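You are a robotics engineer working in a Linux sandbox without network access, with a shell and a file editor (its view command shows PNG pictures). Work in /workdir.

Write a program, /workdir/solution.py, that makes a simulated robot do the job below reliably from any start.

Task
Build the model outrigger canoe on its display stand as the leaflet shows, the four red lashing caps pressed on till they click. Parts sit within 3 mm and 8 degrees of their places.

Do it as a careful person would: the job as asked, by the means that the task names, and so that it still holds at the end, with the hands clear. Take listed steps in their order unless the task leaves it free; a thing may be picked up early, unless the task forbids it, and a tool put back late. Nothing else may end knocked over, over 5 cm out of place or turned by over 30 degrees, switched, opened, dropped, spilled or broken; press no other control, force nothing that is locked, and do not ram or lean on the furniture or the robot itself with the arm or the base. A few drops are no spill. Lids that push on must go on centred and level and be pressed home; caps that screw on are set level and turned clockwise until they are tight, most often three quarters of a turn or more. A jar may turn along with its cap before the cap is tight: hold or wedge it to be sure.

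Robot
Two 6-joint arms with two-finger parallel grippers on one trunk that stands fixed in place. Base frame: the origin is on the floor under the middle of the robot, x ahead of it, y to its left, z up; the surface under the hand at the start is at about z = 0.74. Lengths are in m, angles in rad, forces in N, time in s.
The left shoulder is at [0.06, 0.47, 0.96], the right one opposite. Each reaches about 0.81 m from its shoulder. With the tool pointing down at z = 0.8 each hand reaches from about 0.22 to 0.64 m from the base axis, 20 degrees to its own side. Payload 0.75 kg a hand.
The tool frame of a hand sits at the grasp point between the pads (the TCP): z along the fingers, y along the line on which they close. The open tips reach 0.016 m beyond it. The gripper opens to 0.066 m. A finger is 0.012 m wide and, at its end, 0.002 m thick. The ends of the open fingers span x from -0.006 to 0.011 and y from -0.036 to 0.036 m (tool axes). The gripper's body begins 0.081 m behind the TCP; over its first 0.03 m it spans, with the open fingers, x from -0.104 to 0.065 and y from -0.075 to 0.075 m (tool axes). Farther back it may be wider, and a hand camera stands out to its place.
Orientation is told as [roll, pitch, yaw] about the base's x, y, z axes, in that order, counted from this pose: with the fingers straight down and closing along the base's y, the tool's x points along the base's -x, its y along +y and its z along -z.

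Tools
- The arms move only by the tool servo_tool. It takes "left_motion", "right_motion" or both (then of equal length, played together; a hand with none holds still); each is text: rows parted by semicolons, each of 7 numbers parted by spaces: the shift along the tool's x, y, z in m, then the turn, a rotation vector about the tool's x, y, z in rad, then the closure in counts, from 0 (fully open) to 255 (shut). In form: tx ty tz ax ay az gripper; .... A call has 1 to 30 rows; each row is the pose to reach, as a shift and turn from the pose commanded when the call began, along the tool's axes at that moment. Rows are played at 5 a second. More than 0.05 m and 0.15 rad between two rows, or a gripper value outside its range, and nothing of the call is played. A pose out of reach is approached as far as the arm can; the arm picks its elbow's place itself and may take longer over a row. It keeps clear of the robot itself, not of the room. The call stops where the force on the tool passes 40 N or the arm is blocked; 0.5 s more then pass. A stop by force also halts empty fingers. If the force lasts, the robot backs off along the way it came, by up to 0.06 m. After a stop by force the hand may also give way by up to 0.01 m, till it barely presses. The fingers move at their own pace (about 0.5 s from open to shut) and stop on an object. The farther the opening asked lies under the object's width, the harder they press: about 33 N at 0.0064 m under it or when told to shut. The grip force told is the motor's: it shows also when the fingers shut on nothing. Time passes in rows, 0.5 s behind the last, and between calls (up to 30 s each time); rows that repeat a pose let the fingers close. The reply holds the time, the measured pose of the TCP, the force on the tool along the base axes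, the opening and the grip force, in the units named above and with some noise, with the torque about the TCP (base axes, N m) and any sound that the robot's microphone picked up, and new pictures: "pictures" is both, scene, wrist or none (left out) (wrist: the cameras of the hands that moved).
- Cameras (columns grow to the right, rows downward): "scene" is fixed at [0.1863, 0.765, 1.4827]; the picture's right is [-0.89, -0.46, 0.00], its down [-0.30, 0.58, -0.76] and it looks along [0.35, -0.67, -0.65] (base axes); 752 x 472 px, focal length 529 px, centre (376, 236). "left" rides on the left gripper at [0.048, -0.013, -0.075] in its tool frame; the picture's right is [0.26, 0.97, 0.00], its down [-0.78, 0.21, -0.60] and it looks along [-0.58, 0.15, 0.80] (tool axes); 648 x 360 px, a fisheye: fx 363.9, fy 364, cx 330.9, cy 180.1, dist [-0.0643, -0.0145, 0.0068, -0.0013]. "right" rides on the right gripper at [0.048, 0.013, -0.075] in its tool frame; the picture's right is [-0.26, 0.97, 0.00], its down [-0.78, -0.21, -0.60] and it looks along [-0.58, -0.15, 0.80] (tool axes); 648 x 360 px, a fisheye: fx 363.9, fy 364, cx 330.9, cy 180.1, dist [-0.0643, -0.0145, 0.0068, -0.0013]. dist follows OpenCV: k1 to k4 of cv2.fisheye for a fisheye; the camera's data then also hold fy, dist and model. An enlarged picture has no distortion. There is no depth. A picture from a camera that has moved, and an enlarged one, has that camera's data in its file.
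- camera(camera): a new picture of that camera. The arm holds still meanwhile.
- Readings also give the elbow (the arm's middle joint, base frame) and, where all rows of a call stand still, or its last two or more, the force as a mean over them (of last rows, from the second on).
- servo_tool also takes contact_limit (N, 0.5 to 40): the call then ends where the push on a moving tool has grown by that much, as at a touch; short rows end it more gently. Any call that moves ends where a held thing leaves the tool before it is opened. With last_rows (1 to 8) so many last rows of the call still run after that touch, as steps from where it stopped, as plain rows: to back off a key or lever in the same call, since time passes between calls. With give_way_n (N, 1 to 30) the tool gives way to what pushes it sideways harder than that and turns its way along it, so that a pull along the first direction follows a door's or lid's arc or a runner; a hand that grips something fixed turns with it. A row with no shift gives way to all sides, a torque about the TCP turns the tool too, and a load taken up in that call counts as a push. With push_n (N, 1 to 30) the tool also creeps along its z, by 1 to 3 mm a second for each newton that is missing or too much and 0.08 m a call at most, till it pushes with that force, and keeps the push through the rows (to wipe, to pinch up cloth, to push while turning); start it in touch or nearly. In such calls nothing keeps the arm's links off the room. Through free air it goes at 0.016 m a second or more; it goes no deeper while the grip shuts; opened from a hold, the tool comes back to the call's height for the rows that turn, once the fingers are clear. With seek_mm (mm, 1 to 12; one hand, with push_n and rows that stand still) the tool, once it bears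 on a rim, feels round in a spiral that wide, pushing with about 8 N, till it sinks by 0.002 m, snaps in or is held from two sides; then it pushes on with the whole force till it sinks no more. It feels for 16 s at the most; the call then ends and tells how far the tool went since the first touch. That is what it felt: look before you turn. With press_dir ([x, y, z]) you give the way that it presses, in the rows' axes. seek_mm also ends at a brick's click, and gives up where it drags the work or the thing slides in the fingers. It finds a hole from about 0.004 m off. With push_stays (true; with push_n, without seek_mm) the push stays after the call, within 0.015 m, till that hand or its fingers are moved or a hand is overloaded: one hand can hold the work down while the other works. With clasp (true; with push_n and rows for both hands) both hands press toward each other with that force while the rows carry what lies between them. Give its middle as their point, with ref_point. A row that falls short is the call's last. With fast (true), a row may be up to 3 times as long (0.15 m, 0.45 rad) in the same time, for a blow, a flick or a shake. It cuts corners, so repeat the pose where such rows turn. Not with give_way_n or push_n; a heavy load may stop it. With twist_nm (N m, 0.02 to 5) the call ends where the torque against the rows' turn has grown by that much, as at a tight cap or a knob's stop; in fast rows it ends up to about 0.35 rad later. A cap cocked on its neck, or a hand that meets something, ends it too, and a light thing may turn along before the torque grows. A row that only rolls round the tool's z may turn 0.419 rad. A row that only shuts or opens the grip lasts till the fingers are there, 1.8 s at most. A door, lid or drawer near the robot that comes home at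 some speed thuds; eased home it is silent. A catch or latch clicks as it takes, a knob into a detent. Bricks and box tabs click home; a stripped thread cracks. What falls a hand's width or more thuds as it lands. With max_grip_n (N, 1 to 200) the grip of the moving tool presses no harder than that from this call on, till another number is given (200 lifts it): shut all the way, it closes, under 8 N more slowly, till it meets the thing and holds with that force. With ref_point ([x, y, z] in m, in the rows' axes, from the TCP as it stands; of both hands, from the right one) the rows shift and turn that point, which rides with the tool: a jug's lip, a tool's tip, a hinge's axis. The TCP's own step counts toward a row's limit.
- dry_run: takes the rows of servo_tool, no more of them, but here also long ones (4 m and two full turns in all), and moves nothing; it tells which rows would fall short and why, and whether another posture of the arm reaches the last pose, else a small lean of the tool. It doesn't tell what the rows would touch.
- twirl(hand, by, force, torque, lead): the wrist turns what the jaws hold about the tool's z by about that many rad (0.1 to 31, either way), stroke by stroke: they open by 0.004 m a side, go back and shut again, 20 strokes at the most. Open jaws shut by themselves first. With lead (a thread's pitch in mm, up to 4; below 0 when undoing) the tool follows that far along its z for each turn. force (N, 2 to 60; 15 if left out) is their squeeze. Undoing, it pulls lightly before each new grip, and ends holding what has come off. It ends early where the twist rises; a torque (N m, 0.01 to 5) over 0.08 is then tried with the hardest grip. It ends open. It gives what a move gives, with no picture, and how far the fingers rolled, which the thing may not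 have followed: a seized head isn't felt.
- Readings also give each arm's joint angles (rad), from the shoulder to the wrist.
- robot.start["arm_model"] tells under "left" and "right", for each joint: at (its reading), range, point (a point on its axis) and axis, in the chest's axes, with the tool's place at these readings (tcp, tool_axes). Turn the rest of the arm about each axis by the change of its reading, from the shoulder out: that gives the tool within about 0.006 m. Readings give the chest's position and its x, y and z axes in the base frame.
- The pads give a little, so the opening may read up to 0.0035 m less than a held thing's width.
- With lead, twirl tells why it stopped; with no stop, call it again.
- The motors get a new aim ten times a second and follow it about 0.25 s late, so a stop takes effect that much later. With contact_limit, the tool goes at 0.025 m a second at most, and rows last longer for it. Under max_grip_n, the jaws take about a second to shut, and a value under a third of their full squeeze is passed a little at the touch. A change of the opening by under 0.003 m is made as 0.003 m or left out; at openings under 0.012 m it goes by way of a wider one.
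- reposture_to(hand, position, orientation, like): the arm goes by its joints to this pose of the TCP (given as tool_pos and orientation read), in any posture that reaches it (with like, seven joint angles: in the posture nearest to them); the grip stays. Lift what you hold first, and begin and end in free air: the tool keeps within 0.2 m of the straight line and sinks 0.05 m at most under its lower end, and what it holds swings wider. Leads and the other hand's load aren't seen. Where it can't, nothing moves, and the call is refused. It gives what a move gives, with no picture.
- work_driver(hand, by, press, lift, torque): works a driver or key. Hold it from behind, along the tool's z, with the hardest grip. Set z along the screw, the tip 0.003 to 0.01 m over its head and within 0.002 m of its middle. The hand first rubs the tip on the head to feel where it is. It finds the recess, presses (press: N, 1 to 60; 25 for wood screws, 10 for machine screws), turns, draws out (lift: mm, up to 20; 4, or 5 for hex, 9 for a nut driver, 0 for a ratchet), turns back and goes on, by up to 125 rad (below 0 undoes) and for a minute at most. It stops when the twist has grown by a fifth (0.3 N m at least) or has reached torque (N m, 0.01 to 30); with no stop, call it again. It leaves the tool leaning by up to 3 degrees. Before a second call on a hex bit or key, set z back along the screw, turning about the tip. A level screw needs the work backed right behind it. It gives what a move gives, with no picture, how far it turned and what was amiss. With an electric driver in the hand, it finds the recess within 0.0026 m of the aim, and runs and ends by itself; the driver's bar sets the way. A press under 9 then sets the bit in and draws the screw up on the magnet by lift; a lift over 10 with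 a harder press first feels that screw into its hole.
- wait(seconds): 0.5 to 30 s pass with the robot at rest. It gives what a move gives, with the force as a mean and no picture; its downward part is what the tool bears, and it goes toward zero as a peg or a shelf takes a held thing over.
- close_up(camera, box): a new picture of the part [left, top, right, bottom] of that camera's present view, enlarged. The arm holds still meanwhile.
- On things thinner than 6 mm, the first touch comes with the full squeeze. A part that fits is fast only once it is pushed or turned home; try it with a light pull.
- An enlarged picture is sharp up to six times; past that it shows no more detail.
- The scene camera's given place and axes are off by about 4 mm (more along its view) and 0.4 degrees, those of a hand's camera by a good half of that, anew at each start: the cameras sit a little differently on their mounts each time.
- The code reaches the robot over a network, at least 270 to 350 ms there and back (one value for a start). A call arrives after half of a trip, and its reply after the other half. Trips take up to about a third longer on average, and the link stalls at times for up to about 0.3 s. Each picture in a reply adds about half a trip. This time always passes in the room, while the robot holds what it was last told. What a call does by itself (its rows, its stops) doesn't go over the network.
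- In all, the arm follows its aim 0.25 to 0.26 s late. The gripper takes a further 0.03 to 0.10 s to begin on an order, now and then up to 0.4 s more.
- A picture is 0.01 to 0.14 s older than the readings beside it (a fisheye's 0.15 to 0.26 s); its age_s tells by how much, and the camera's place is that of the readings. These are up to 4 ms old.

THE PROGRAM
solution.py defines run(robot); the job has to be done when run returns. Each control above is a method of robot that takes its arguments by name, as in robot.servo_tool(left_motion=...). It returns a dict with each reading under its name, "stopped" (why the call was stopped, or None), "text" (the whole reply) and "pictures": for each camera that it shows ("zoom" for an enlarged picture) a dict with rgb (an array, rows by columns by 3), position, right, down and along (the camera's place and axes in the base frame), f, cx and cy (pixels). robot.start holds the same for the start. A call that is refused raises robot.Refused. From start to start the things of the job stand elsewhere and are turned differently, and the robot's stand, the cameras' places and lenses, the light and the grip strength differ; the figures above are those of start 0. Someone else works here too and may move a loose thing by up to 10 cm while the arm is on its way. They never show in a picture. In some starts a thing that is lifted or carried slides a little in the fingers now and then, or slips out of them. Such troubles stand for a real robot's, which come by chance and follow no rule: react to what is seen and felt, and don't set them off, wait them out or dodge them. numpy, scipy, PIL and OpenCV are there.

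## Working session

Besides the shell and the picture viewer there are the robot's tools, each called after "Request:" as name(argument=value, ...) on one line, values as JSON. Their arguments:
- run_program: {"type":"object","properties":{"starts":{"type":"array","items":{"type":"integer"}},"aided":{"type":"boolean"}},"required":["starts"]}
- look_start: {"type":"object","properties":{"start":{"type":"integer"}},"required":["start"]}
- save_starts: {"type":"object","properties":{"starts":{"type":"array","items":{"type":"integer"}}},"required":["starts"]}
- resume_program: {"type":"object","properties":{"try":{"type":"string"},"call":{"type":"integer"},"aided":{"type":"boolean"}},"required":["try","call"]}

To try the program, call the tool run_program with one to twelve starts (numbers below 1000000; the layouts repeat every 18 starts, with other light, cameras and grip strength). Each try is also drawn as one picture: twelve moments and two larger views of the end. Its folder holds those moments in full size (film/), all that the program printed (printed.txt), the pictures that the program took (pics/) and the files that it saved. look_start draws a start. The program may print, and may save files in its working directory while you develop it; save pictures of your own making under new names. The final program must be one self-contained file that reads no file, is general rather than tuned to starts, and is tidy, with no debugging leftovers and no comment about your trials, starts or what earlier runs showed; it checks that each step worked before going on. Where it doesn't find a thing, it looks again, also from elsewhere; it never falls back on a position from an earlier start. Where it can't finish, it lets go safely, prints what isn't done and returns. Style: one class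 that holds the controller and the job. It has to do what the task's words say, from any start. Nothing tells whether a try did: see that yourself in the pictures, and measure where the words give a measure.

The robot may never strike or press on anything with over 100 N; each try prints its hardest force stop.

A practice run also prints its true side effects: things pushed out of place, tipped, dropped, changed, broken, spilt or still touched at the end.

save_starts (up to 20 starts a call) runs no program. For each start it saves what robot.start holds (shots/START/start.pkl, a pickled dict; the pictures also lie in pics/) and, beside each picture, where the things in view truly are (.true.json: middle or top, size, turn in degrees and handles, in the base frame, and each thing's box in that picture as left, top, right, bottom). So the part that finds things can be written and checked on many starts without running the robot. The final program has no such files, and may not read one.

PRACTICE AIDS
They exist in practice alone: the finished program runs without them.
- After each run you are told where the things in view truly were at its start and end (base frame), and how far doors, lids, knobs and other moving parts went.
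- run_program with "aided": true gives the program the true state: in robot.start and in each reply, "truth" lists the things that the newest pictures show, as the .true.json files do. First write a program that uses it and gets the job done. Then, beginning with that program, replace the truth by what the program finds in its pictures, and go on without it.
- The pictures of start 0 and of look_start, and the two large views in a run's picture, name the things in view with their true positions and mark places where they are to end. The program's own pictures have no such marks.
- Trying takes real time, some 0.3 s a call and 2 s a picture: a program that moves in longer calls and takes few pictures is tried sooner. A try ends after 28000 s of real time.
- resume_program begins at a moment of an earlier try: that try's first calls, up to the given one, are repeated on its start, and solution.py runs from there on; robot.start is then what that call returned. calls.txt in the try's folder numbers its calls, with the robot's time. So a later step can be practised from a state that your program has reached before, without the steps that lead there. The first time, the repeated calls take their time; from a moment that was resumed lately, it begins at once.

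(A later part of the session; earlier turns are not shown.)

View /workdir/runs/040_start33/film.png

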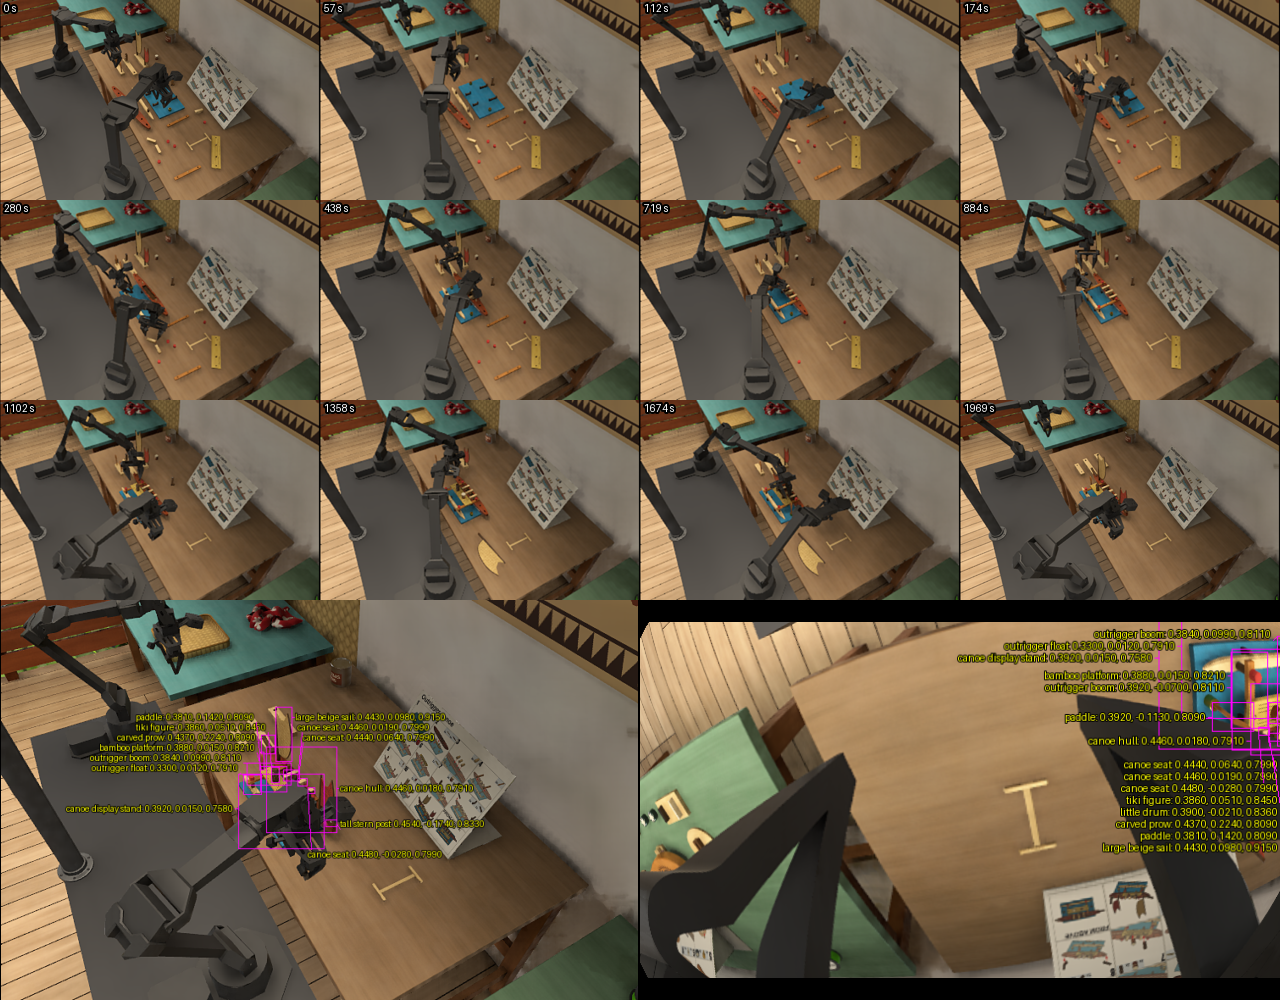

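Request:
run_program(starts=[54,55,58,59,60,63,64,65])

```text
start 54: the program ran to its end; ended at 1903 s after 1118 calls; force stops 0; side effects: none; picture: runs/041_start54/film.png
truly, at the start (base frame, m): canoe display stand middle [0.597, 0.037, 0.758], turned -78.0 degrees; canoe hull middle [0.36, -0.023, 0.769], turned -95.0 degrees; outrigger float middle [0.438, 0.028, 0.769], turned -91.0 degrees; outrigger boom middle [0.458, -0.419, 0.749], turned 173.0 degrees; outrigger boom middle [0.627, -0.251, 0.749], turned -101.0 degrees; canoe seat middle [0.63, -0.196, 0.751], turned 64.0 degrees; canoe seat middle [0.368, -0.351, 0.751], turned 56.0 degrees; canoe seat middle [0.672, -0.402, 0.751], turned -95.0 degrees; bamboo platform middle [0.652, -0.534, 0.749], turned -31.0 degrees; tiki figure middle [0.46, 0.272, 0.764], turned -43.0 degrees; little drum middle [0.367, 0.38, 0.755], turned 145.0 degrees; carved prow middle [0.384, 0.266, 0.746], turned 66.0 degrees; tall stern post middle [0.51, 0.412, 0.791], turned -90.0 degrees; paddle middle [0.435, 0.4, 0.799], turned -90.0 degrees; paddle middle [0.435, 0.32, 0.799], turned -90.0 degrees; large beige sail middle [0.61, 0.393, 0.873], turned -90.0 degrees
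truly, at the end (base frame, m): canoe display stand middle [0.391, 0.01, 0.758], turned -86.0 degrees; canoe hull middle [0.444, 0.014, 0.791], turned -87.0 degrees; outrigger float middle [0.329, 0.006, 0.791], turned -87.0 degrees; outrigger boom middle [0.391, -0.076, 0.811], turned -86.0 degrees; outrigger boom middle [0.383, 0.094, 0.811], turned 94.0 degrees; canoe seat middle [0.441, 0.059, 0.799], turned 93.0 degrees; canoe seat middle [0.446, -0.033, 0.799], turned -87.0 degrees; canoe seat middle [0.444, 0.014, 0.799], turned 93.0 degrees; bamboo platform middle [0.387, 0.009, 0.821], turned 93.0 degrees; tiki figure middle [0.385, 0.044, 0.845], turned -87.0 degrees; little drum middle [0.389, -0.028, 0.836], turned -2.0 degrees; carved prow middle [0.434, 0.219, 0.809], turned -87.0 degrees; tall stern post middle [0.454, -0.179, 0.833], turned -87.0 degrees; paddle middle [0.393, -0.118, 0.809], turned -87.0 degrees; paddle middle [0.377, 0.137, 0.809], turned 93.0 degrees; large beige sail middle [0.44, 0.094, 0.915], turned -87.0 degrees
The canoe is built.
not done [] cpu 177 real 2616 ['267952']

start 55: the program ran to its end; ended at 2363 s after 1396 calls; force stops 5, the hardest at 48 N; side effects: none; picture: runs/041_start55/film.png
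truly, at the start (base frame, m): canoe display stand middle [0.642, 0.091, 0.758], turned -95.0 degrees; canoe hull middle [0.408, 0.067, 0.769], turned -93.0 degrees; outrigger float middle [0.484, 0.117, 0.769], turned -95.0 degrees; outrigger boom middle [0.711, -0.241, 0.749], turned -73.0 degrees; outrigger boom middle [0.448, -0.477, 0.749], turned 56.0 degrees; canoe seat middle [0.527, -0.167, 0.751], turned -110.0 degrees; canoe seat middle [0.441, -0.214, 0.751], turned -1.0 degrees; canoe seat middle [0.424, -0.309, 0.751], turned -173.0 degrees; bamboo platform middle [0.662, -0.443, 0.749], turned 148.0 degrees; tiki figure middle [0.603, 0.391, 0.764], turned 85.0 degrees; little drum middle [0.403, 0.512, 0.755], turned 40.0 degrees; carved prow middle [0.563, 0.315, 0.763], turned -90.0 degrees; tall stern post middle [0.56, 0.462, 0.791], turned -90.0 degrees; paddle middle [0.485, 0.45, 0.799], turned -90.0 degrees; paddle middle [0.485, 0.37, 0.799], turned -90.0 degrees; large beige sail middle [0.66, 0.443, 0.873], turned -90.0 degrees
truly, at the end (base frame, m): canoe display stand middle [0.455, 0.003, 0.758], turned -88.0 degrees; canoe hull middle [0.51, 0.006, 0.791], turned -86.0 degrees; outrigger float middle [0.394, 0.001, 0.791], turned -87.0 degrees; outrigger boom middle [0.447, 0.089, 0.811], turned 92.0 degrees; outrigger boom middle [0.457, -0.081, 0.811], turned -88.0 degrees; canoe seat middle [0.51, 0.006, 0.799], turned 94.0 degrees; canoe seat middle [0.513, -0.04, 0.799], turned 94.0 degrees; canoe seat middle [0.507, 0.051, 0.799], turned 94.0 degrees; bamboo platform middle [0.451, 0.004, 0.821], turned -87.0 degrees; tiki figure middle [0.449, 0.041, 0.845], turned -87.0 degrees; little drum middle [0.453, -0.031, 0.836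], turned 45.0 degrees; carved prow middle [0.496, 0.211, 0.809], turned -86.0 degrees; tall stern post middle [0.523, -0.186, 0.833], turned -86.0 degrees; paddle middle [0.445, 0.131, 0.809], turned 91.0 degrees; paddle middle [0.455, -0.124, 0.809], turned 92.0 degrees; large beige sail middle [0.504, 0.086, 0.915], turned -86.0 degrees
The canoe is built.
not done [] cpu 233 real 3184 ['273388']

start 58: the program ran to its end; ended at 1914 s after 1100 calls; force stops 0; side effects: none; picture: runs/041_start58/film.png
truly, at the start (base frame, m): canoe display stand middle [0.517, 0.05, 0.758], turned -90.0 degrees; canoe hull middle [0.317, 0.033, 0.769], turned -87.0 degrees; outrigger float middle [0.383, 0.076, 0.769], turned -91.0 degrees; outrigger boom middle [0.344, -0.452, 0.749], turned 105.0 degrees; outrigger boom middle [0.594, -0.147, 0.749], turned 71.0 degrees; canoe seat middle [0.425, -0.268, 0.751], turned -16.0 degrees; canoe seat middle [0.32, -0.254, 0.751], turned 146.0 degrees; canoe seat middle [0.404, -0.341, 0.751], turned -107.0 degrees; bamboo platform middle [0.531, -0.435, 0.753], turned -66.0 degrees; tiki figure middle [0.43, 0.246, 0.764], turned -78.0 degrees; little drum middle [0.305, 0.273, 0.755], turned 162.0 degrees; carved prow middle [0.515, 0.229, 0.746], turned 158.0 degrees; tall stern post middle [0.46, 0.462, 0.791], turned -90.0 degrees; paddle middle [0.385, 0.45, 0.799], turned -90.0 degrees; paddle middle [0.385, 0.37, 0.799], turned -90.0 degrees; large beige sail middle [0.56, 0.443, 0.873], turned -90.0 degrees
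truly, at the end (base frame, m): canoe display stand middle [0.384, 0.005, 0.758], turned -88.0 degrees; canoe hull middle [0.438, 0.007, 0.791], turned -88.0 degrees; outrigger float middle [0.322, 0.002, 0.791], turned -88.0 degrees; outrigger boom middle [0.383, -0.08, 0.811], turned 92.0 degrees; outrigger boom middle [0.378, 0.09, 0.811], turned -88.0 degrees; canoe seat middle [0.436, 0.053, 0.799], turned 92.0 degrees; canoe seat middle [0.438, 0.007, 0.799], turned 92.0 degrees; canoe seat middle [0.439, -0.039, 0.799], turned 92.0 degrees; bamboo platform middle [0.38, 0.005, 0.821], turned 92.0 degrees; tiki figure middle [0.379, 0.041, 0.845], turned -86.0 degrees; little drum middle [0.381, -0.031, 0.836], turned 32.0 degrees; carved prow middle [0.431, 0.213, 0.809], turned -88.0 degrees; tall stern post middle [0.444, -0.185, 0.833], turned -88.0 degrees; paddle middle [0.376, 0.129, 0.809], turned 93.0 degrees; paddle middle [0.383, -0.123, 0.809], turned -88.0 degrees; large beige sail middle [0.435, 0.087, 0.915], turned -88.0 degrees
The canoe is built.
not done [] cpu 183 real 2501 ['303160']

start 59: the program ran to its end; ended at 2770 s after 1607 calls; force stops 3, the hardest at 40 N; side effects: none; picture: runs/041_start59/film.png
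truly, at the start (base frame, m): canoe display stand middle [0.665, 0.178, 0.758], turned -5.0 degrees; canoe hull middle [0.369, 0.139, 0.769], turned -93.0 degrees; outrigger float middle [0.446, 0.17, 0.769], turned -92.0 degrees; outrigger boom middle [0.66, -0.055, 0.749], turned 72.0 degrees; outrigger boom middle [0.606, -0.234, 0.749], turned -99.0 degrees; canoe seat middle [0.558, -0.147, 0.751], turned 113.0 degrees; canoe seat middle [0.401, -0.169, 0.751], turned 63.0 degrees; canoe seat middle [0.517, -0.368, 0.751], turned -121.0 degrees; bamboo platform middle [0.598, -0.302, 0.756], turned 1.0 degrees; tiki figure middle [0.479, 0.386, 0.764], turned -34.0 degrees; little drum middle [0.346, 0.466, 0.755], turned 163.0 degrees; carved prow middle [0.671, 0.48, 0.746], turned -141.0 degrees; tall stern post middle [0.51, 0.512, 0.791], turned -90.0 degrees; paddle middle [0.435, 0.5, 0.799], turned -90.0 degrees; paddle middle [0.435, 0.42, 0.799], turned -90.0 degrees; large beige sail middle [0.61, 0.493, 0.873], turned -90.0 degrees
truly, at the end (base frame, m): canoe display stand middle [0.406, 0.087, 0.758], turned -79.0 degrees; canoe hull middle [0.46, 0.097, 0.791], turned -80.0 degrees; outrigger float middle [0.346, 0.076, 0.791], turned -80.0 degrees; outrigger boom middle [0.418, 0.003, 0.811], turned 101.0 degrees; outrigger boom middle [0.388, 0.17, 0.811], turned 101.0 degrees; canoe seat middle [0.452, 0.142, 0.799], turned 100.0 degrees; canoe seat middle [0.468, 0.052, 0.799], turned 99.0 degrees; canoe seat middle [0.46, 0.097, 0.799], turned -80.0 degrees; bamboo platform middle [0.403, 0.087, 0.821], turned 100.0 degrees; tiki figure middle [0.396, 0.122, 0.845], turned -79.0 degrees; little drum middle [0.409, 0.052, 0.836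], turned -95.0 degrees; carved prow middle [0.425, 0.3, 0.809], turned -80.0 degrees; tall stern post middle [0.493, -0.092, 0.833], turned -80.0 degrees; paddle middle [0.374, 0.214, 0.809], turned -78.0 degrees; paddle middle [0.422, -0.037, 0.809], turned -80.0 degrees; large beige sail middle [0.447, 0.177, 0.915], turned -80.0 degrees
The canoe is built.
not done [] cpu 270 real 3795 ['296540']

start 60: the program ran to its end; ended at 2086 s after 1248 calls; force stops 0; side effects: none; picture: runs/041_start60/film.png
truly, at the start (base frame, m): canoe display stand middle [0.491, 0.002, 0.758], turned -89.0 degrees; canoe hull middle [0.278, -0.103, 0.769], turned -91.0 degrees; outrigger float middle [0.34, 0.006, 0.769], turned -92.0 degrees; outrigger boom middle [0.438, -0.253, 0.749], turned 92.0 degrees; outrigger boom middle [0.551, -0.314, 0.749], turned -71.0 degrees; canoe seat middle [0.407, -0.204, 0.751], turned 64.0 degrees; canoe seat middle [0.308, -0.369, 0.751], turned -78.0 degrees; canoe seat middle [0.309, -0.438, 0.751], turned 90.0 degrees; bamboo platform middle [0.557, -0.461, 0.754], turned -93.0 degrees; tiki figure middle [0.431, 0.226, 0.764], turned -106.0 degrees; little drum middle [0.56, 0.305, 0.755], turned -178.0 degrees; carved prow middle [0.396, 0.52, 0.746], turned 170.0 degrees; tall stern post middle [0.41, 0.412, 0.791], turned -90.0 degrees; paddle middle [0.335, 0.4, 0.799], turned -90.0 degrees; paddle middle [0.335, 0.32, 0.799], turned -90.0 degrees; large beige sail middle [0.51, 0.393, 0.873], turned -90.0 degrees
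truly, at the end (base frame, m): canoe display stand middle [0.391, -0.014, 0.758], turned -88.0 degrees; canoe hull middle [0.444, -0.011, 0.791], turned 91.0 degrees; outrigger float middle [0.329, -0.015, 0.791], turned -88.0 degrees; outrigger boom middle [0.389, -0.098, 0.811], turned 92.0 degrees; outrigger boom middle [0.384, 0.072, 0.811], turned 92.0 degrees; canoe seat middle [0.446, -0.057, 0.799], turned -89.0 degrees; canoe seat middle [0.444, -0.012, 0.799], turned -89.0 degrees; canoe seat middle [0.444, 0.035, 0.799], turned 91.0 degrees; bamboo platform middle [0.386, -0.013, 0.821], turned -88.0 degrees; tiki figure middle [0.385, 0.022, 0.845], turned -89.0 degrees; little drum middle [0.388, -0.049, 0.836], turned 108.0 degrees; carved prow middle [0.44, 0.194, 0.809], turned -89.0 degrees; tall stern post middle [0.449, -0.204, 0.833], turned -89.0 degrees; paddle middle [0.384, 0.115, 0.809], turned 91.0 degrees; paddle middle [0.39, -0.145, 0.809], turned 92.0 degrees; large beige sail middle [0.442, 0.069, 0.915], turned -89.0 degrees
The canoe is built.
not done [] cpu 218 real 2665 ['302676']

start 63: the program ran to its end; ended at 2289 s after 1283 calls; force stops 2, the hardest at 40 N; side effects: none; picture: runs/041_start63/film.png
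truly, at the start (base frame, m): canoe display stand middle [0.633, 0.111, 0.758], turned -96.0 degrees; canoe hull middle [0.413, 0.052, 0.769], turned -90.0 degrees; outrigger float middle [0.475, 0.074, 0.769], turned -86.0 degrees; outrigger boom middle [0.674, -0.139, 0.749], turned -123.0 degrees; outrigger boom middle [0.566, -0.241, 0.749], turned 73.0 degrees; canoe seat middle [0.546, -0.096, 0.751], turned -88.0 degrees; canoe seat middle [0.552, -0.168, 0.751], turned 102.0 degrees; canoe seat middle [0.527, -0.364, 0.751], turned 102.0 degrees; bamboo platform middle [0.666, -0.415, 0.754], turned -124.0 degrees; tiki figure middle [0.606, 0.417, 0.764], turned -107.0 degrees; little drum middle [0.435, 0.518, 0.755], turned 29.0 degrees; carved prow middle [0.424, 0.334, 0.746], turned 166.0 degrees; tall stern post middle [0.56, 0.462, 0.791], turned -90.0 degrees; paddle middle [0.485, 0.45, 0.799], turned -90.0 degrees; paddle middle [0.485, 0.37, 0.799], turned -90.0 degrees; large beige sail middle [0.66, 0.443, 0.873], turned -90.0 degrees
truly, at the end (base frame, m): canoe display stand middle [0.45, 0.033, 0.758], turned -87.0 degrees; canoe hull middle [0.504, 0.035, 0.791], turned -86.0 degrees; outrigger float middle [0.389, 0.031, 0.791], turned -87.0 degrees; outrigger boom middle [0.441, 0.118, 0.811], turned 92.0 degrees; outrigger boom middle [0.452, -0.051, 0.811], turned 92.0 degrees; canoe seat middle [0.504, 0.035, 0.799], turned 94.0 degrees; canoe seat middle [0.508, -0.01, 0.799], turned 94.0 degrees; canoe seat middle [0.501, 0.082, 0.799], turned -86.0 degrees; bamboo platform middle [0.446, 0.034, 0.821], turned -86.0 degrees; tiki figure middle [0.444, 0.07, 0.845], turned -84.0 degrees; little drum middle [0.449, -0.001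, 0.836], turned 78.0 degrees; carved prow middle [0.491, 0.241, 0.809], turned -86.0 degrees; tall stern post middle [0.517, -0.157, 0.833], turned -86.0 degrees; paddle middle [0.438, 0.161, 0.809], turned -88.0 degrees; paddle middle [0.451, -0.092, 0.809], turned -89.0 degrees; large beige sail middle [0.499, 0.115, 0.915], turned -86.0 degrees
The canoe is built.
not done [] cpu 200 real 2884 ['303864']

start 64: the program ran to its end; ended at 5734 s after 2529 calls; force stops 0; side effects: canoe tie2 on the floor; canoe deck on the floor; canoe tiki on the floor; canoe drum on the floor; picture: runs/041_start64/film.png
truly, at the start (base frame, m): canoe display stand middle [0.52, 0.043, 0.758], turned -85.0 degrees; canoe hull middle [0.301, 0.129, 0.769], turned -92.0 degrees; outrigger float middle [0.375, 0.009, 0.769], turned -97.0 degrees; outrigger boom middle [0.497, -0.233, 0.749], turned 91.0 degrees; outrigger boom middle [0.565, -0.168, 0.749], turned 93.0 degrees; canoe seat middle [0.459, -0.304, 0.751], turned 18.0 degrees; canoe seat middle [0.539, -0.49, 0.751], turned 73.0 degrees; canoe seat middle [0.321, -0.391, 0.751], turned -52.0 degrees; bamboo platform middle [0.468, -0.375, 0.756], turned 180.0 degrees; tiki figure middle [0.497, 0.27, 0.764], turned -27.0 degrees; little drum middle [0.361, 0.508, 0.755], turned 70.0 degrees; carved prow middle [0.287, 0.521, 0.746], turned 170.0 degrees; tall stern post middle [0.46, 0.462, 0.791], turned -90.0 degrees; paddle middle [0.385, 0.45, 0.799], turned -90.0 degrees; paddle middle [0.385, 0.37, 0.799], turned -90.0 degrees; large beige sail middle [0.56, 0.443, 0.873], turned -90.0 degrees
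truly, at the end (base frame, m): 
the stand is not where it was
found no float
found no hull
found no platform
found no paddle
FAILED TimeoutError('the job takes too long')
Not done: float, hull, seat, seat, seat, boom, boom, cap, cap, cap, cap, platform, tiki, drum, prow, stern, paddle, large_sail, small_sail
not done [1, 2, 3, 4, 5, 6, 7, 8, 9, 10, 11, 12, 13, 14, 15, 16, 17, 19, 20] cpu 1438 real 7848 ['302992']

start 65: the program ran to its end; ended at 1933 s after 1117 calls; force stops 1, the hardest at 40 N; side effects: none; picture: runs/041_start65/film.png
truly, at the start (base frame, m): canoe display stand middle [0.544, -0.003, 0.758], turned 73.0 degrees; canoe hull middle [0.316, 0.079, 0.769], turned -87.0 degrees; outrigger float middle [0.386, 0.05, 0.769], turned -90.0 degrees; outrigger boom middle [0.577, -0.206, 0.749], turned -90.0 degrees; outrigger boom middle [0.352, -0.485, 0.749], turned -9.0 degrees; canoe seat middle [0.398, -0.225, 0.751], turned -1.0 degrees; canoe seat middle [0.36, -0.353, 0.751], turned -107.0 degrees; canoe seat middle [0.416, -0.319, 0.751], turned -167.0 degrees; bamboo platform middle [0.564, -0.373, 0.756], turned 1.0 degrees; tiki figure middle [0.583, 0.205, 0.764], turned -90.0 degrees; little drum middle [0.441, 0.213, 0.755], turned -82.0 degrees; carved prow middle [0.401, 0.548, 0.746], turned -113.0 degrees; tall stern post middle [0.46, 0.462, 0.791], turned -90.0 degrees; paddle middle [0.385, 0.45, 0.799], turned -90.0 degrees; paddle middle [0.385, 0.37, 0.799], turned -90.0 degrees; large beige sail middle [0.56, 0.443, 0.873], turned -90.0 degrees
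truly, at the end (base frame, m): canoe display stand middle [0.389, -0.011, 0.758], turned 87.0 degrees; canoe hull middle [0.335, -0.009, 0.791], turned -92.0 degrees; outrigger float middle [0.45, -0.014, 0.791], turned -92.0 degrees; outrigger boom middle [0.395, 0.074, 0.811], turned 87.0 degrees; outrigger boom middle [0.39, -0.096, 0.811], turned -92.0 degrees; canoe seat middle [0.336, 0.037, 0.799], turned -91.0 degrees; canoe seat middle [0.335, -0.008, 0.799], turned 88.0 degrees; canoe seat middle [0.333, -0.054, 0.799], turned -92.0 degrees; bamboo platform middle [0.392, -0.011, 0.821], turned -92.0 degrees; tiki figure middle [0.392, -0.047, 0.845], turned 86.0 degrees; little drum middle [0.393, 0.025, 0.836], turned 130.0 degrees; carved prow middle [0.329, -0.214, 0.809], turned 88.0 degrees; tall stern post middle [0.34, 0.184, 0.833], turned 88.0 degrees; paddle middle [0.4, 0.117, 0.809], turned 86.0 degrees; paddle middle [0.389, -0.138, 0.809], turned -94.0 degrees; large beige sail middle [0.332, -0.089, 0.915], turned 88.0 degrees
The canoe is built.
not done [] cpu 183 real 2586 ['269916']
```

```bash
cd /workdir; grep -n "SETBACK\|ASTRAY\|!!\|-----" runs/041_start64/log.txt | cut -c1-170 | head -60
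```

```text
90:[92 147s] ----- 1 float
106:[129 200s] ----- 2 hull
133:[190 322s] ----- 3 seat
150:[221 379s] ----- 4 seat
165:[251 436s] ----- 5 seat
181:[281 489s] ----- 6 boom
197:[310 530s] ----- 7 boom
218:[358 621s] ----- 8 cap
230:[388 671s] ----- 9 cap
247:   !! 444 servo_tool {'heard': 'snap'}
252:   !! 448 servo_tool {'heard': 'snap'}
255:[455 787s] ----- 10 cap
268:[481 836s] ----- 11 cap
285:   !! 527 servo_tool {'heard': 'snap'}
290:   !! 531 servo_tool {'heard': 'snap'}
293:[538 939s] ----- 12 platform
306:[569 989s] ----- 13 tiki
322:[603 1072s] ----- 14 drum
334:[633 1125s] ----- 15 prow
362:[703 1261s] ----- 16 stern
410:[814 1426s] ----- 17 paddle
427:[856 1503s] ----- 18 paddle
443:[887 1552s] ----- 19 large_sail
486:[993 1700s] SETBACK Setback('the large_sail does not sit right')
489:[999 1708s] ----- 20 small_sail
534:[1109 1869s] SETBACK Setback('the stand is not where it was')
536:   !! 1111 servo_tool {'heard': 'thud, thud, thud, thud'}
545:[1126 1911s] SETBACK Setback('the stand is not where it was')
556:[1147 1955s] SETBACK Setback('the stand is not where it was')
566:   !! 1168 servo_tool {'heard': 'pop, pop'}
567:   !! 1169 servo_tool {'heard': 'thud, thud'}
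578:[1191 2023s] SETBACK Setback('the stand is not where it was')
590:[1214 2070s] SETBACK Setback('the stand is not where it was')
603:[1239 2120s] SETBACK Setback('the stand is not where it was')
621:[1276 2204s] SETBACK Setback('the stand is not where it was')
635:[1307 2262s] SETBACK Setback('the stand is not where it was')
743:[1433 2400s] ----- 1 float
748:[1443 2437s] SETBACK Setback('the small_sail is not where it was')
764:[1478 2514s] SETBACK Setback('the float has left its place')
789:[1564 2752s] SETBACK Setback('found no float')
790:[1564 2752s] ----- 2 hull
797:[1582 2786s] SETBACK Setback('the hull has left its place')
824:[1670 3085s] SETBACK Setback('found no hull')
851:[1757 3374s] SETBACK Setback('found no hull')
852:[1757 3374s] ----- 12 platform
859:[1775 3407s] SETBACK Setback('the platform has left its place')
894:[1866 3726s] SETBACK Setback('found no platform')
934:[1963 4006s] SETBACK Setback('found no platform')
935:[1963 4006s] ----- 17 paddle
942:[1984 4060s] SETBACK Setback('the paddle has left its place')
1011:[2099 4413s] SETBACK Setback('found no paddle')
1062:[2205 4738s] SETBACK Setback('found no paddle')
1070:[2229 4805s] ----- 1 float
1113:[2326 5106s] SETBACK Setback('found no float')
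1156:[2425 5416s] SETBACK Setback('found no float')
1205:[2528 5727s] SETBACK Setback('found no float')
```

View /workdir/runs/041_start64/film.png

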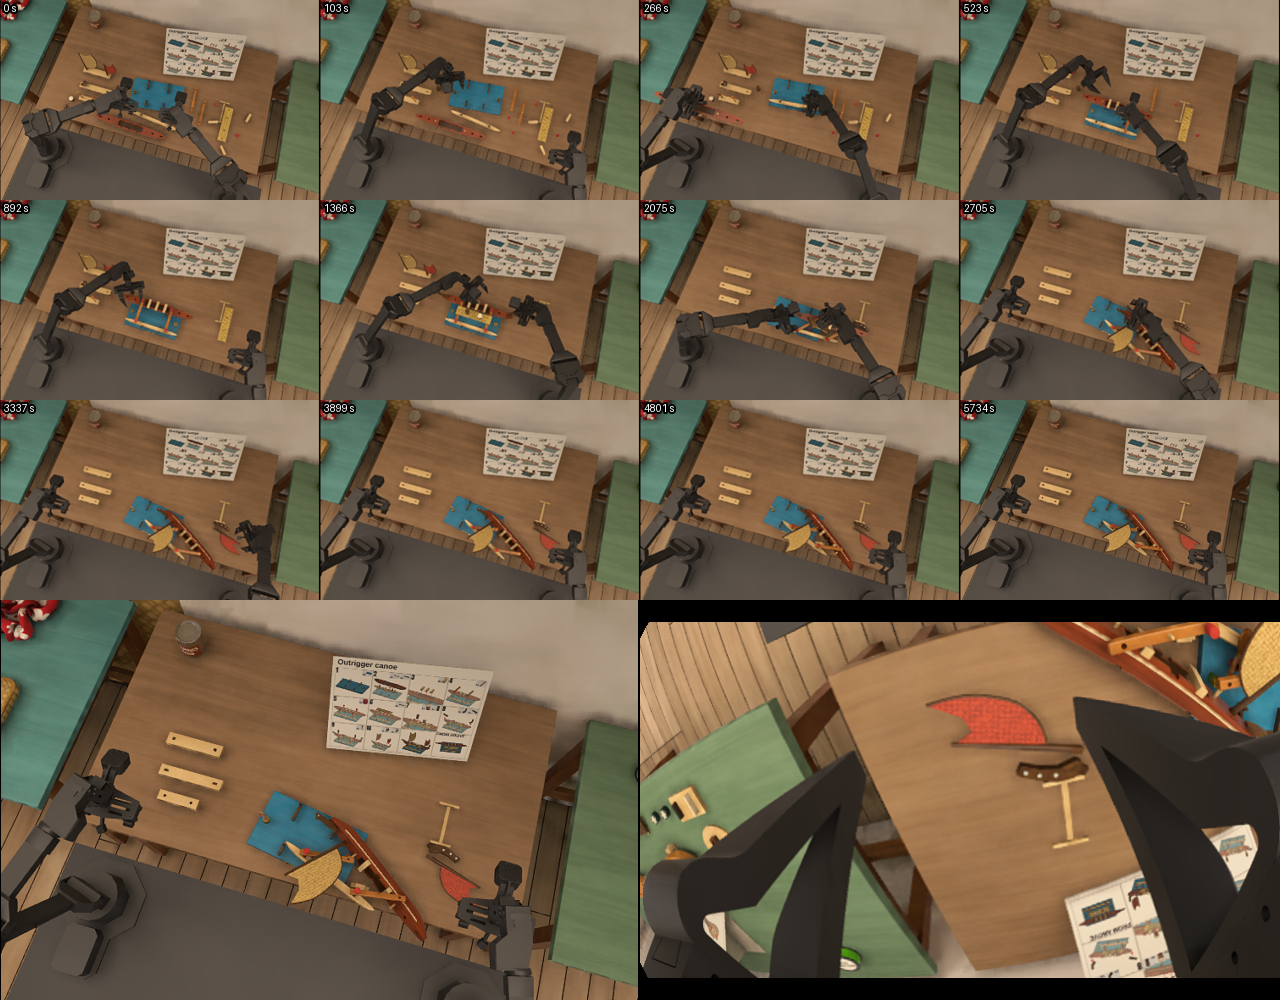

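```bash
cd /workdir; sed -n 443,546p runs/041_start64/log.txt | cut -c1-170
```

```text
[887 1552s] ----- 19 large_sail
[887 1552s] plan 1.72 left [  0.   0. 195.] [ 0.  0. -1.] None
[890 1567s]   sighted large_sail [0.59]
[892 1569s]   sighted large_sail [0.512 0.842 0.778]
[896 1575s] grip large_sail left 5.4 6.4
[901 1586s]   REGAIN large_sail [0.64 0.64] [0.68 0.64] [ -1.9  -0.1  -2.6   1.3  -5.4 -29. ]
[903 1586s]   insp [0.65 0.86] [0.63 0.8 ] rel [-1.6 -1.5 27.7 -0.5 -0.  -1.9]
[907 1593s]   insp [0.64 0.86] [0.63 0.78] rel [-1.2 -1.6 13.8 -0.4  0.2  0.1]
[910 1599s]   trimmed 3 [-0.3 -0.8  0.  -0.2 -0.6 -0.1] 7.2
[913 1600s]   insp [0.63 0.85] [0.66 0.81] rel [-0.4 -0.4  9.6 -0.8 -0.1  0.2]
[913 1600s]   down 10.5 [-0.7 -1.  10.4 -0.9  0.3  0.1] 9.6
[916 1605s]   insp [0.55 0.8 ] [0.66 0.29] rel [ 1.3  1.1 11.1  0.2  2.3 -0.2]
[916 1605s]   down 6.5 [ 2.2  1.2  8.4  0.3 -0.2 -0.1] 11.1
[918 1605s]   insp [0.58 0.64] [0.67 0.45] rel [ 0.9  1.8 11.6  0.4  0.2 -1.4]
[920 1605s]   insp [0.53 0.8 ] [0.63 0.46] rel [ 1.7  1.4 13.2  0.4  1.9 -1.5]
[925 1614s]   REGAIN large_sail [0.62 0.63] [0.6  0.62] [ 0.5  1.5 -1.2 -1.   4.4 67. ]
[927 1614s]   insp [ nan 0.82] [0.61 0.82] rel [ 2.1 -1.6 32.5 -0.  -0.2  3.8]
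[930 1624s]   insp [ nan 0.81] [0.64 0.74] rel [ 2.4 -0.8 35.1 -0.1 -0.6  3.7]
[934 1628s]   insp [ nan 0.82] [0.62 0.75] rel [-0.6  0.  19.4 -0.2  0.1  0.1]
[941 1640s]   trimmed 6 [ 0.2  1.2  0.  -0.1 -0.9  0. ] 11.2
[944 1641s]   insp [ nan 0.85] [0.35 0.73] rel [-1.6 -3.9  7.5 -1.6  0.7 -0. ]
[944 1641s]   down 10.5 [-1.2 -3.5  7.9 -1.4  0.6 -0.1] 7.5
[947 1645s]   insp [ nan 0.84] [0.66 0.76] rel [ 0.3  0.1  6.9  0.3  0.1 -0.2]
[947 1645s]   down 6.5 [ 0.3 -0.8  7.7  0.2  0.  -0.3] 6.9
[950 1647s]   insp [ nan 0.84] [0.57 0.75] rel [-0.1 -0.5  0.5 -0.4 -0.   0.3]
[950 1647s]   down 2.5 [ 0.2 -1.6  0.6 -0.4 -0.2  0.3] 0.5
[952 1647s]   insp [ nan 0.83] [0.67 0.74] rel [ 3.9  0.5  0.5  0.1 -1.3 -0.6]
[957 1656s]   REGAIN large_sail [0.68 0.71] [0.69 0.71] [-0.8 -0.3 -1.4 -1.4 20.2 -2.3]
[959 1656s]   insp [ nan 0.85] [0.59 0.76] rel [-6.  -5.4 27.  -0.9  1.4 -0.3]
[962 1666s]   insp [0.62 0.86] [0.62 0.76] rel [-6.  -5.4 26.5 -0.9  1.3 -0.5]
[966 1671s]   insp [nan 0.8] [0.61 0.78] rel [-0.1 -1.3 14.6 -0.3 -0.1 -0.1]
[973 1683s]   trimmed 6 [ 0.4  1.   0.   0.3 -0.6  0.2] 3.4
[976 1684s]   insp [ nan 0.81] [0.64 0.72] rel [ 0.6 -1.4  8.6 -0.9 -0.5 -0.1]
[976 1684s]   down 10.5 [ 0.6 -1.2  8.5 -0.9 -0.1 -0.1] 8.6
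[979 1687s]   insp [ nan 0.78] [0.65 0.76] rel [ 0.3 -1.2  7.7 -0.2 -0.4 -0.3]
[979 1687s]   down 6.5 [ 0.6 -1.   7.8 -0.1 -0.1 -0.2] 7.7
[982 1690s]   insp [ nan 0.82] [0.71 0.74] rel [ 0.4 -0.3  1.8  0.   0.  -0.1]
[982 1690s]   down 2.5 [ 0.8  0.2  1.9  0.1 -0.1 -0. ] 1.8
[985 1693s]   insp [ nan 0.84] [0.76 0.76] rel [ 0.  -1.  -0.5 -0.2 -0.1 -0.1]
[985 1693s]   down -1.5 [ 0.4 -0.5  0.2 -0.  -0.1 -0. ] -0.5
[987 1693s]   insp [ nan 0.83] [0.76 0.75] rel [ 0.2 -1.5 -0.4 -0.5 -0.1 -1.2]
[991 1700s]   REGAIN large_sail [0.49 0.53] [0.45 0.79] [-3.5  6.7 -1.6 69.7 74.9 19.6]
[993 1700s]   insp [0.31 0.27] [0.71 0.67] rel [-3.1  5.3 -1.4  3.5  4.3 -0.1]
[993 1700s] SETBACK Setback('the large_sail does not sit right')
[997 1708s]   REGAIN large_sail [0.82 0.62] [0.81 0.62] [  1.5  -2.9   0.5 -53.6 -14.5  -4.6]
[999 1708s]   insp [0.73 0.73] [0.64 0.77] rel [-1.   0.5 -0.9  0.1  3.2 -0.5]
[999 1708s] ----- 20 small_sail
[999 1708s] plan 4.00 left [ 0.  0. 72.] [ 0.866  0.    -0.5  ] handover
[1002 1721s]   sighted small_sail [0.811]
[1004 1723s]   sighted small_sail [0.772 0.82  0.792]
[1007 1728s] grip small_sail left 8.6 8.9
[1013 1746s]   REGAIN small_sail [0.55 0.78] [0.5  0.71] [-0.  -0.1  6.5 -2.2 -1.6  3.2]
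[1015 1750s]   sighted small_sail [0.571 0.782 0.817]
[1018 1756s] grip small_sail right 5.6 6.7
[1023 1770s] plan 1.23 right [  0.   0. 137.] [-0.208  0.    -0.978] None
[1027 1780s]   REGAIN small_sail [0.54 0.74] [0.58 0.8 ] [ -0.1  -0.4 -11.8   5.2   2.5 -21.4]
[1029 1780s]   insp [0.59 0.8 ] [0.55 0.55] rel [-0.4 -2.2 16.8 -0.1  0.3 -0.8]
[1033 1786s]   insp [0.66 0.84] [0.36 0.69] rel [-1.   0.8 18.3  0.1  0.1  0. ]
[1035 1786s]   REGAIN small_sail [0.67 0.79] [0.65 0.79] [ 0.7 -0.1  0.1  1.3 -4.9  0.8]
[1037 1786s]   insp [0.66 0.61] [0.58 0.7 ] rel [ 0.1  1.  18.3  0.2 -0.1  0.2]
[1045 1803s]   trimmed 6 [-0.2 -0.9  0.   0.4 -0.4  0.2] 9.6
[1048 1804s]   insp [0.69 0.77] [0.58 0.7 ] rel [-2.3  0.1 13.9 -0.4  0.1  0.4]
[1048 1804s]   down 10.5 [-1.8  0.7 13.5 -0.3  0.2  0.3] 13.9
[1050 1804s]   insp [0.68 0.78] [0.51 0.75] rel [-1.5  0.  13.  -0.6 -0.3  1.9]
[1052 1804s]   insp [0.7  0.77] [0.53 0.73] rel [-1.8 -0.  13.9 -0.8 -0.8  2. ]
[1057 1813s]   REGAIN small_sail [0.63 0.81] [0.56 0.77] [  1.3  -0.3   0.9   2.6  10.2 -35.2]
[1059 1813s]   insp [0.64 0.57] [0.58 0.75] rel [-0.9  0.6 36.8  0.2  1.  -2.5]
[1062 1820s]   insp [0.62 0.6 ] [0.6  0.81] rel [-1.   0.1 38.3  0.4  1.  -2.4]
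[1066 1824s]   insp [0.59 0.74] [0.61 0.79] rel [-1.8 -0.5 20.   0.   0.5  0.1]
[1071 1834s]   trimmed 5 [ 0.3 -0.5  0.  -0.2 -0.8 -0.3] 11.3
[1074 1835s]   insp [0.71 0.83] [0.5  0.82] rel [ 0.2 -0.5  9.  -0.7 -0.3  0.6]
[1074 1835s]   down 10.5 [ 0.6 -1.2  8.8 -1.  -0.1  0.5] 9.0
[1077 1838s]   insp [0.59 0.83] [0.62 0.82] rel [-0.1 -0.   8.1 -0.3 -0.2  0.2]
[1077 1838s]   down 6.5 [ 0.5 -0.2  8.  -0.1  0.1 -0.1] 8.1
[1080 1841s]   insp [0.61 0.85] [0.63 0.8 ] rel [ 0.2  0.4 -0.   0.  -0.3  0.6]
[1080 1841s]   down 2.5 [ 0.8  0.7  0.6  0.1 -0.3  0.4] -0.0
[1082 1841s]   insp [0.7  0.85] [0.51 0.8 ] rel [ 0.3  0.2  2.3 -0.2 -0.6  2.5]
[1085 1846s]   insp [0.74 0.84] [0.48 0.78] rel [ 0.   0.3  3.2 -0.2 -1.8  2.8]
[1085 1846s]   down -1.2 [ 0.1  0.4  1.1 -0.2 -0.6  2.5] 3.2
[1088 1850s]   insp [0.73 0.8 ] [0.51 0.8 ] rel [ 0.  -0.3  2.5  0.3  0.1 -0.6]
[1088 1850s]   wiggle 1 [ 0.2 -0.9  1.8  0.   0.1 -0.2] 2.5
[1091 1855s]   insp [0.75 0.82] [0.55 0.8 ] rel [ 0.   0.   3.1  0.   0.  -0.4]
[1091 1855s]   wiggle 1.8 [-0.1  1.   1.9  0.3  0.2  0. ] 3.1
[1094 1859s]   insp [0.72 0.83] [0.53 0.8 ] rel [ 0.  -0.1  2.1  0.2 -0.2 -1.1]
[1094 1859s]   wiggle 2.6 [-1.   0.6  1.7  0.   0.3 -0.2] 2.1
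[1096 1859s]   insp [0.7  0.76] [0.52 0.81] rel [-0.1 -0.2  2.3  0.2 -0.3 -1.1]
[1101 1869s]   REGAIN small_sail [0.57 0.75] [0.63 0.74] [ -0.6  -0.7  -1.1   1.8 -84.8  25.3]
[1103 1869s]   insp [0.65 0.28] [0.45 0.3 ] rel [ 8.9 -3.2 32.8 -0.2 -4.9  1.7]
[1105 1869s]   insp [0.57 0.36] [0.45 0.23] rel [ 8.7 -3.2 33.2 -0.2 -4.9  1.7]
[1107 1869s]   REGAIN small_sail [0.56 0.72] [0.54 0.74] [-0.4 -0.   0.8 -3.5 -1.3  2.8]
[1109 1869s]   insp [0.65 0.28] [0.45 0.31] rel [ 8.7 -3.5 34.4 -0.4 -5.2  1.9]
[1109 1869s] SETBACK Setback('the stand is not where it was')
[1109 1869s] examine [351.  22. 748.] ['stand']
   !! 1111 servo_tool {'heard': 'thud, thud, thud, thud'}
[1113 1890s]   try stand [0.569 0.71  0.875]
[1114 1890s] confirm left stand [np.float64(0.67)] [392.   2. 758.]
[1116 1899s] recheck stand True True
[1116 1899s] plan 1.23 right [  0.   0. 137.] [-0.208  0.    -0.978] None
[1120 1911s]   REGAIN small_sail [0.26 0.27] [0.37 0.41] [ 0.1 -0.  -0.  -0.3 -0.4 -0. ]
[1122 1911s]   insp [0.33 0.27] [0.2  0.37] rel [ 0.4 -2.9 30.7 -0.5  0.1  0. ]
[1124 1911s]   insp [0.34 0.32] [0.2  0.37] rel [ 0.5 -2.9 30.7 -0.5  0.1  0. ]
[1126 1911s]   REGAIN small_sail [0.23 0.29] [0.43 0.36] [ 0. -0. -0. -0. -0. -0.]
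[1126 1911s] SETBACK Setback('the stand is not where it was')
[1126 1911s] examine [351.   3. 748.] ['stand']
```

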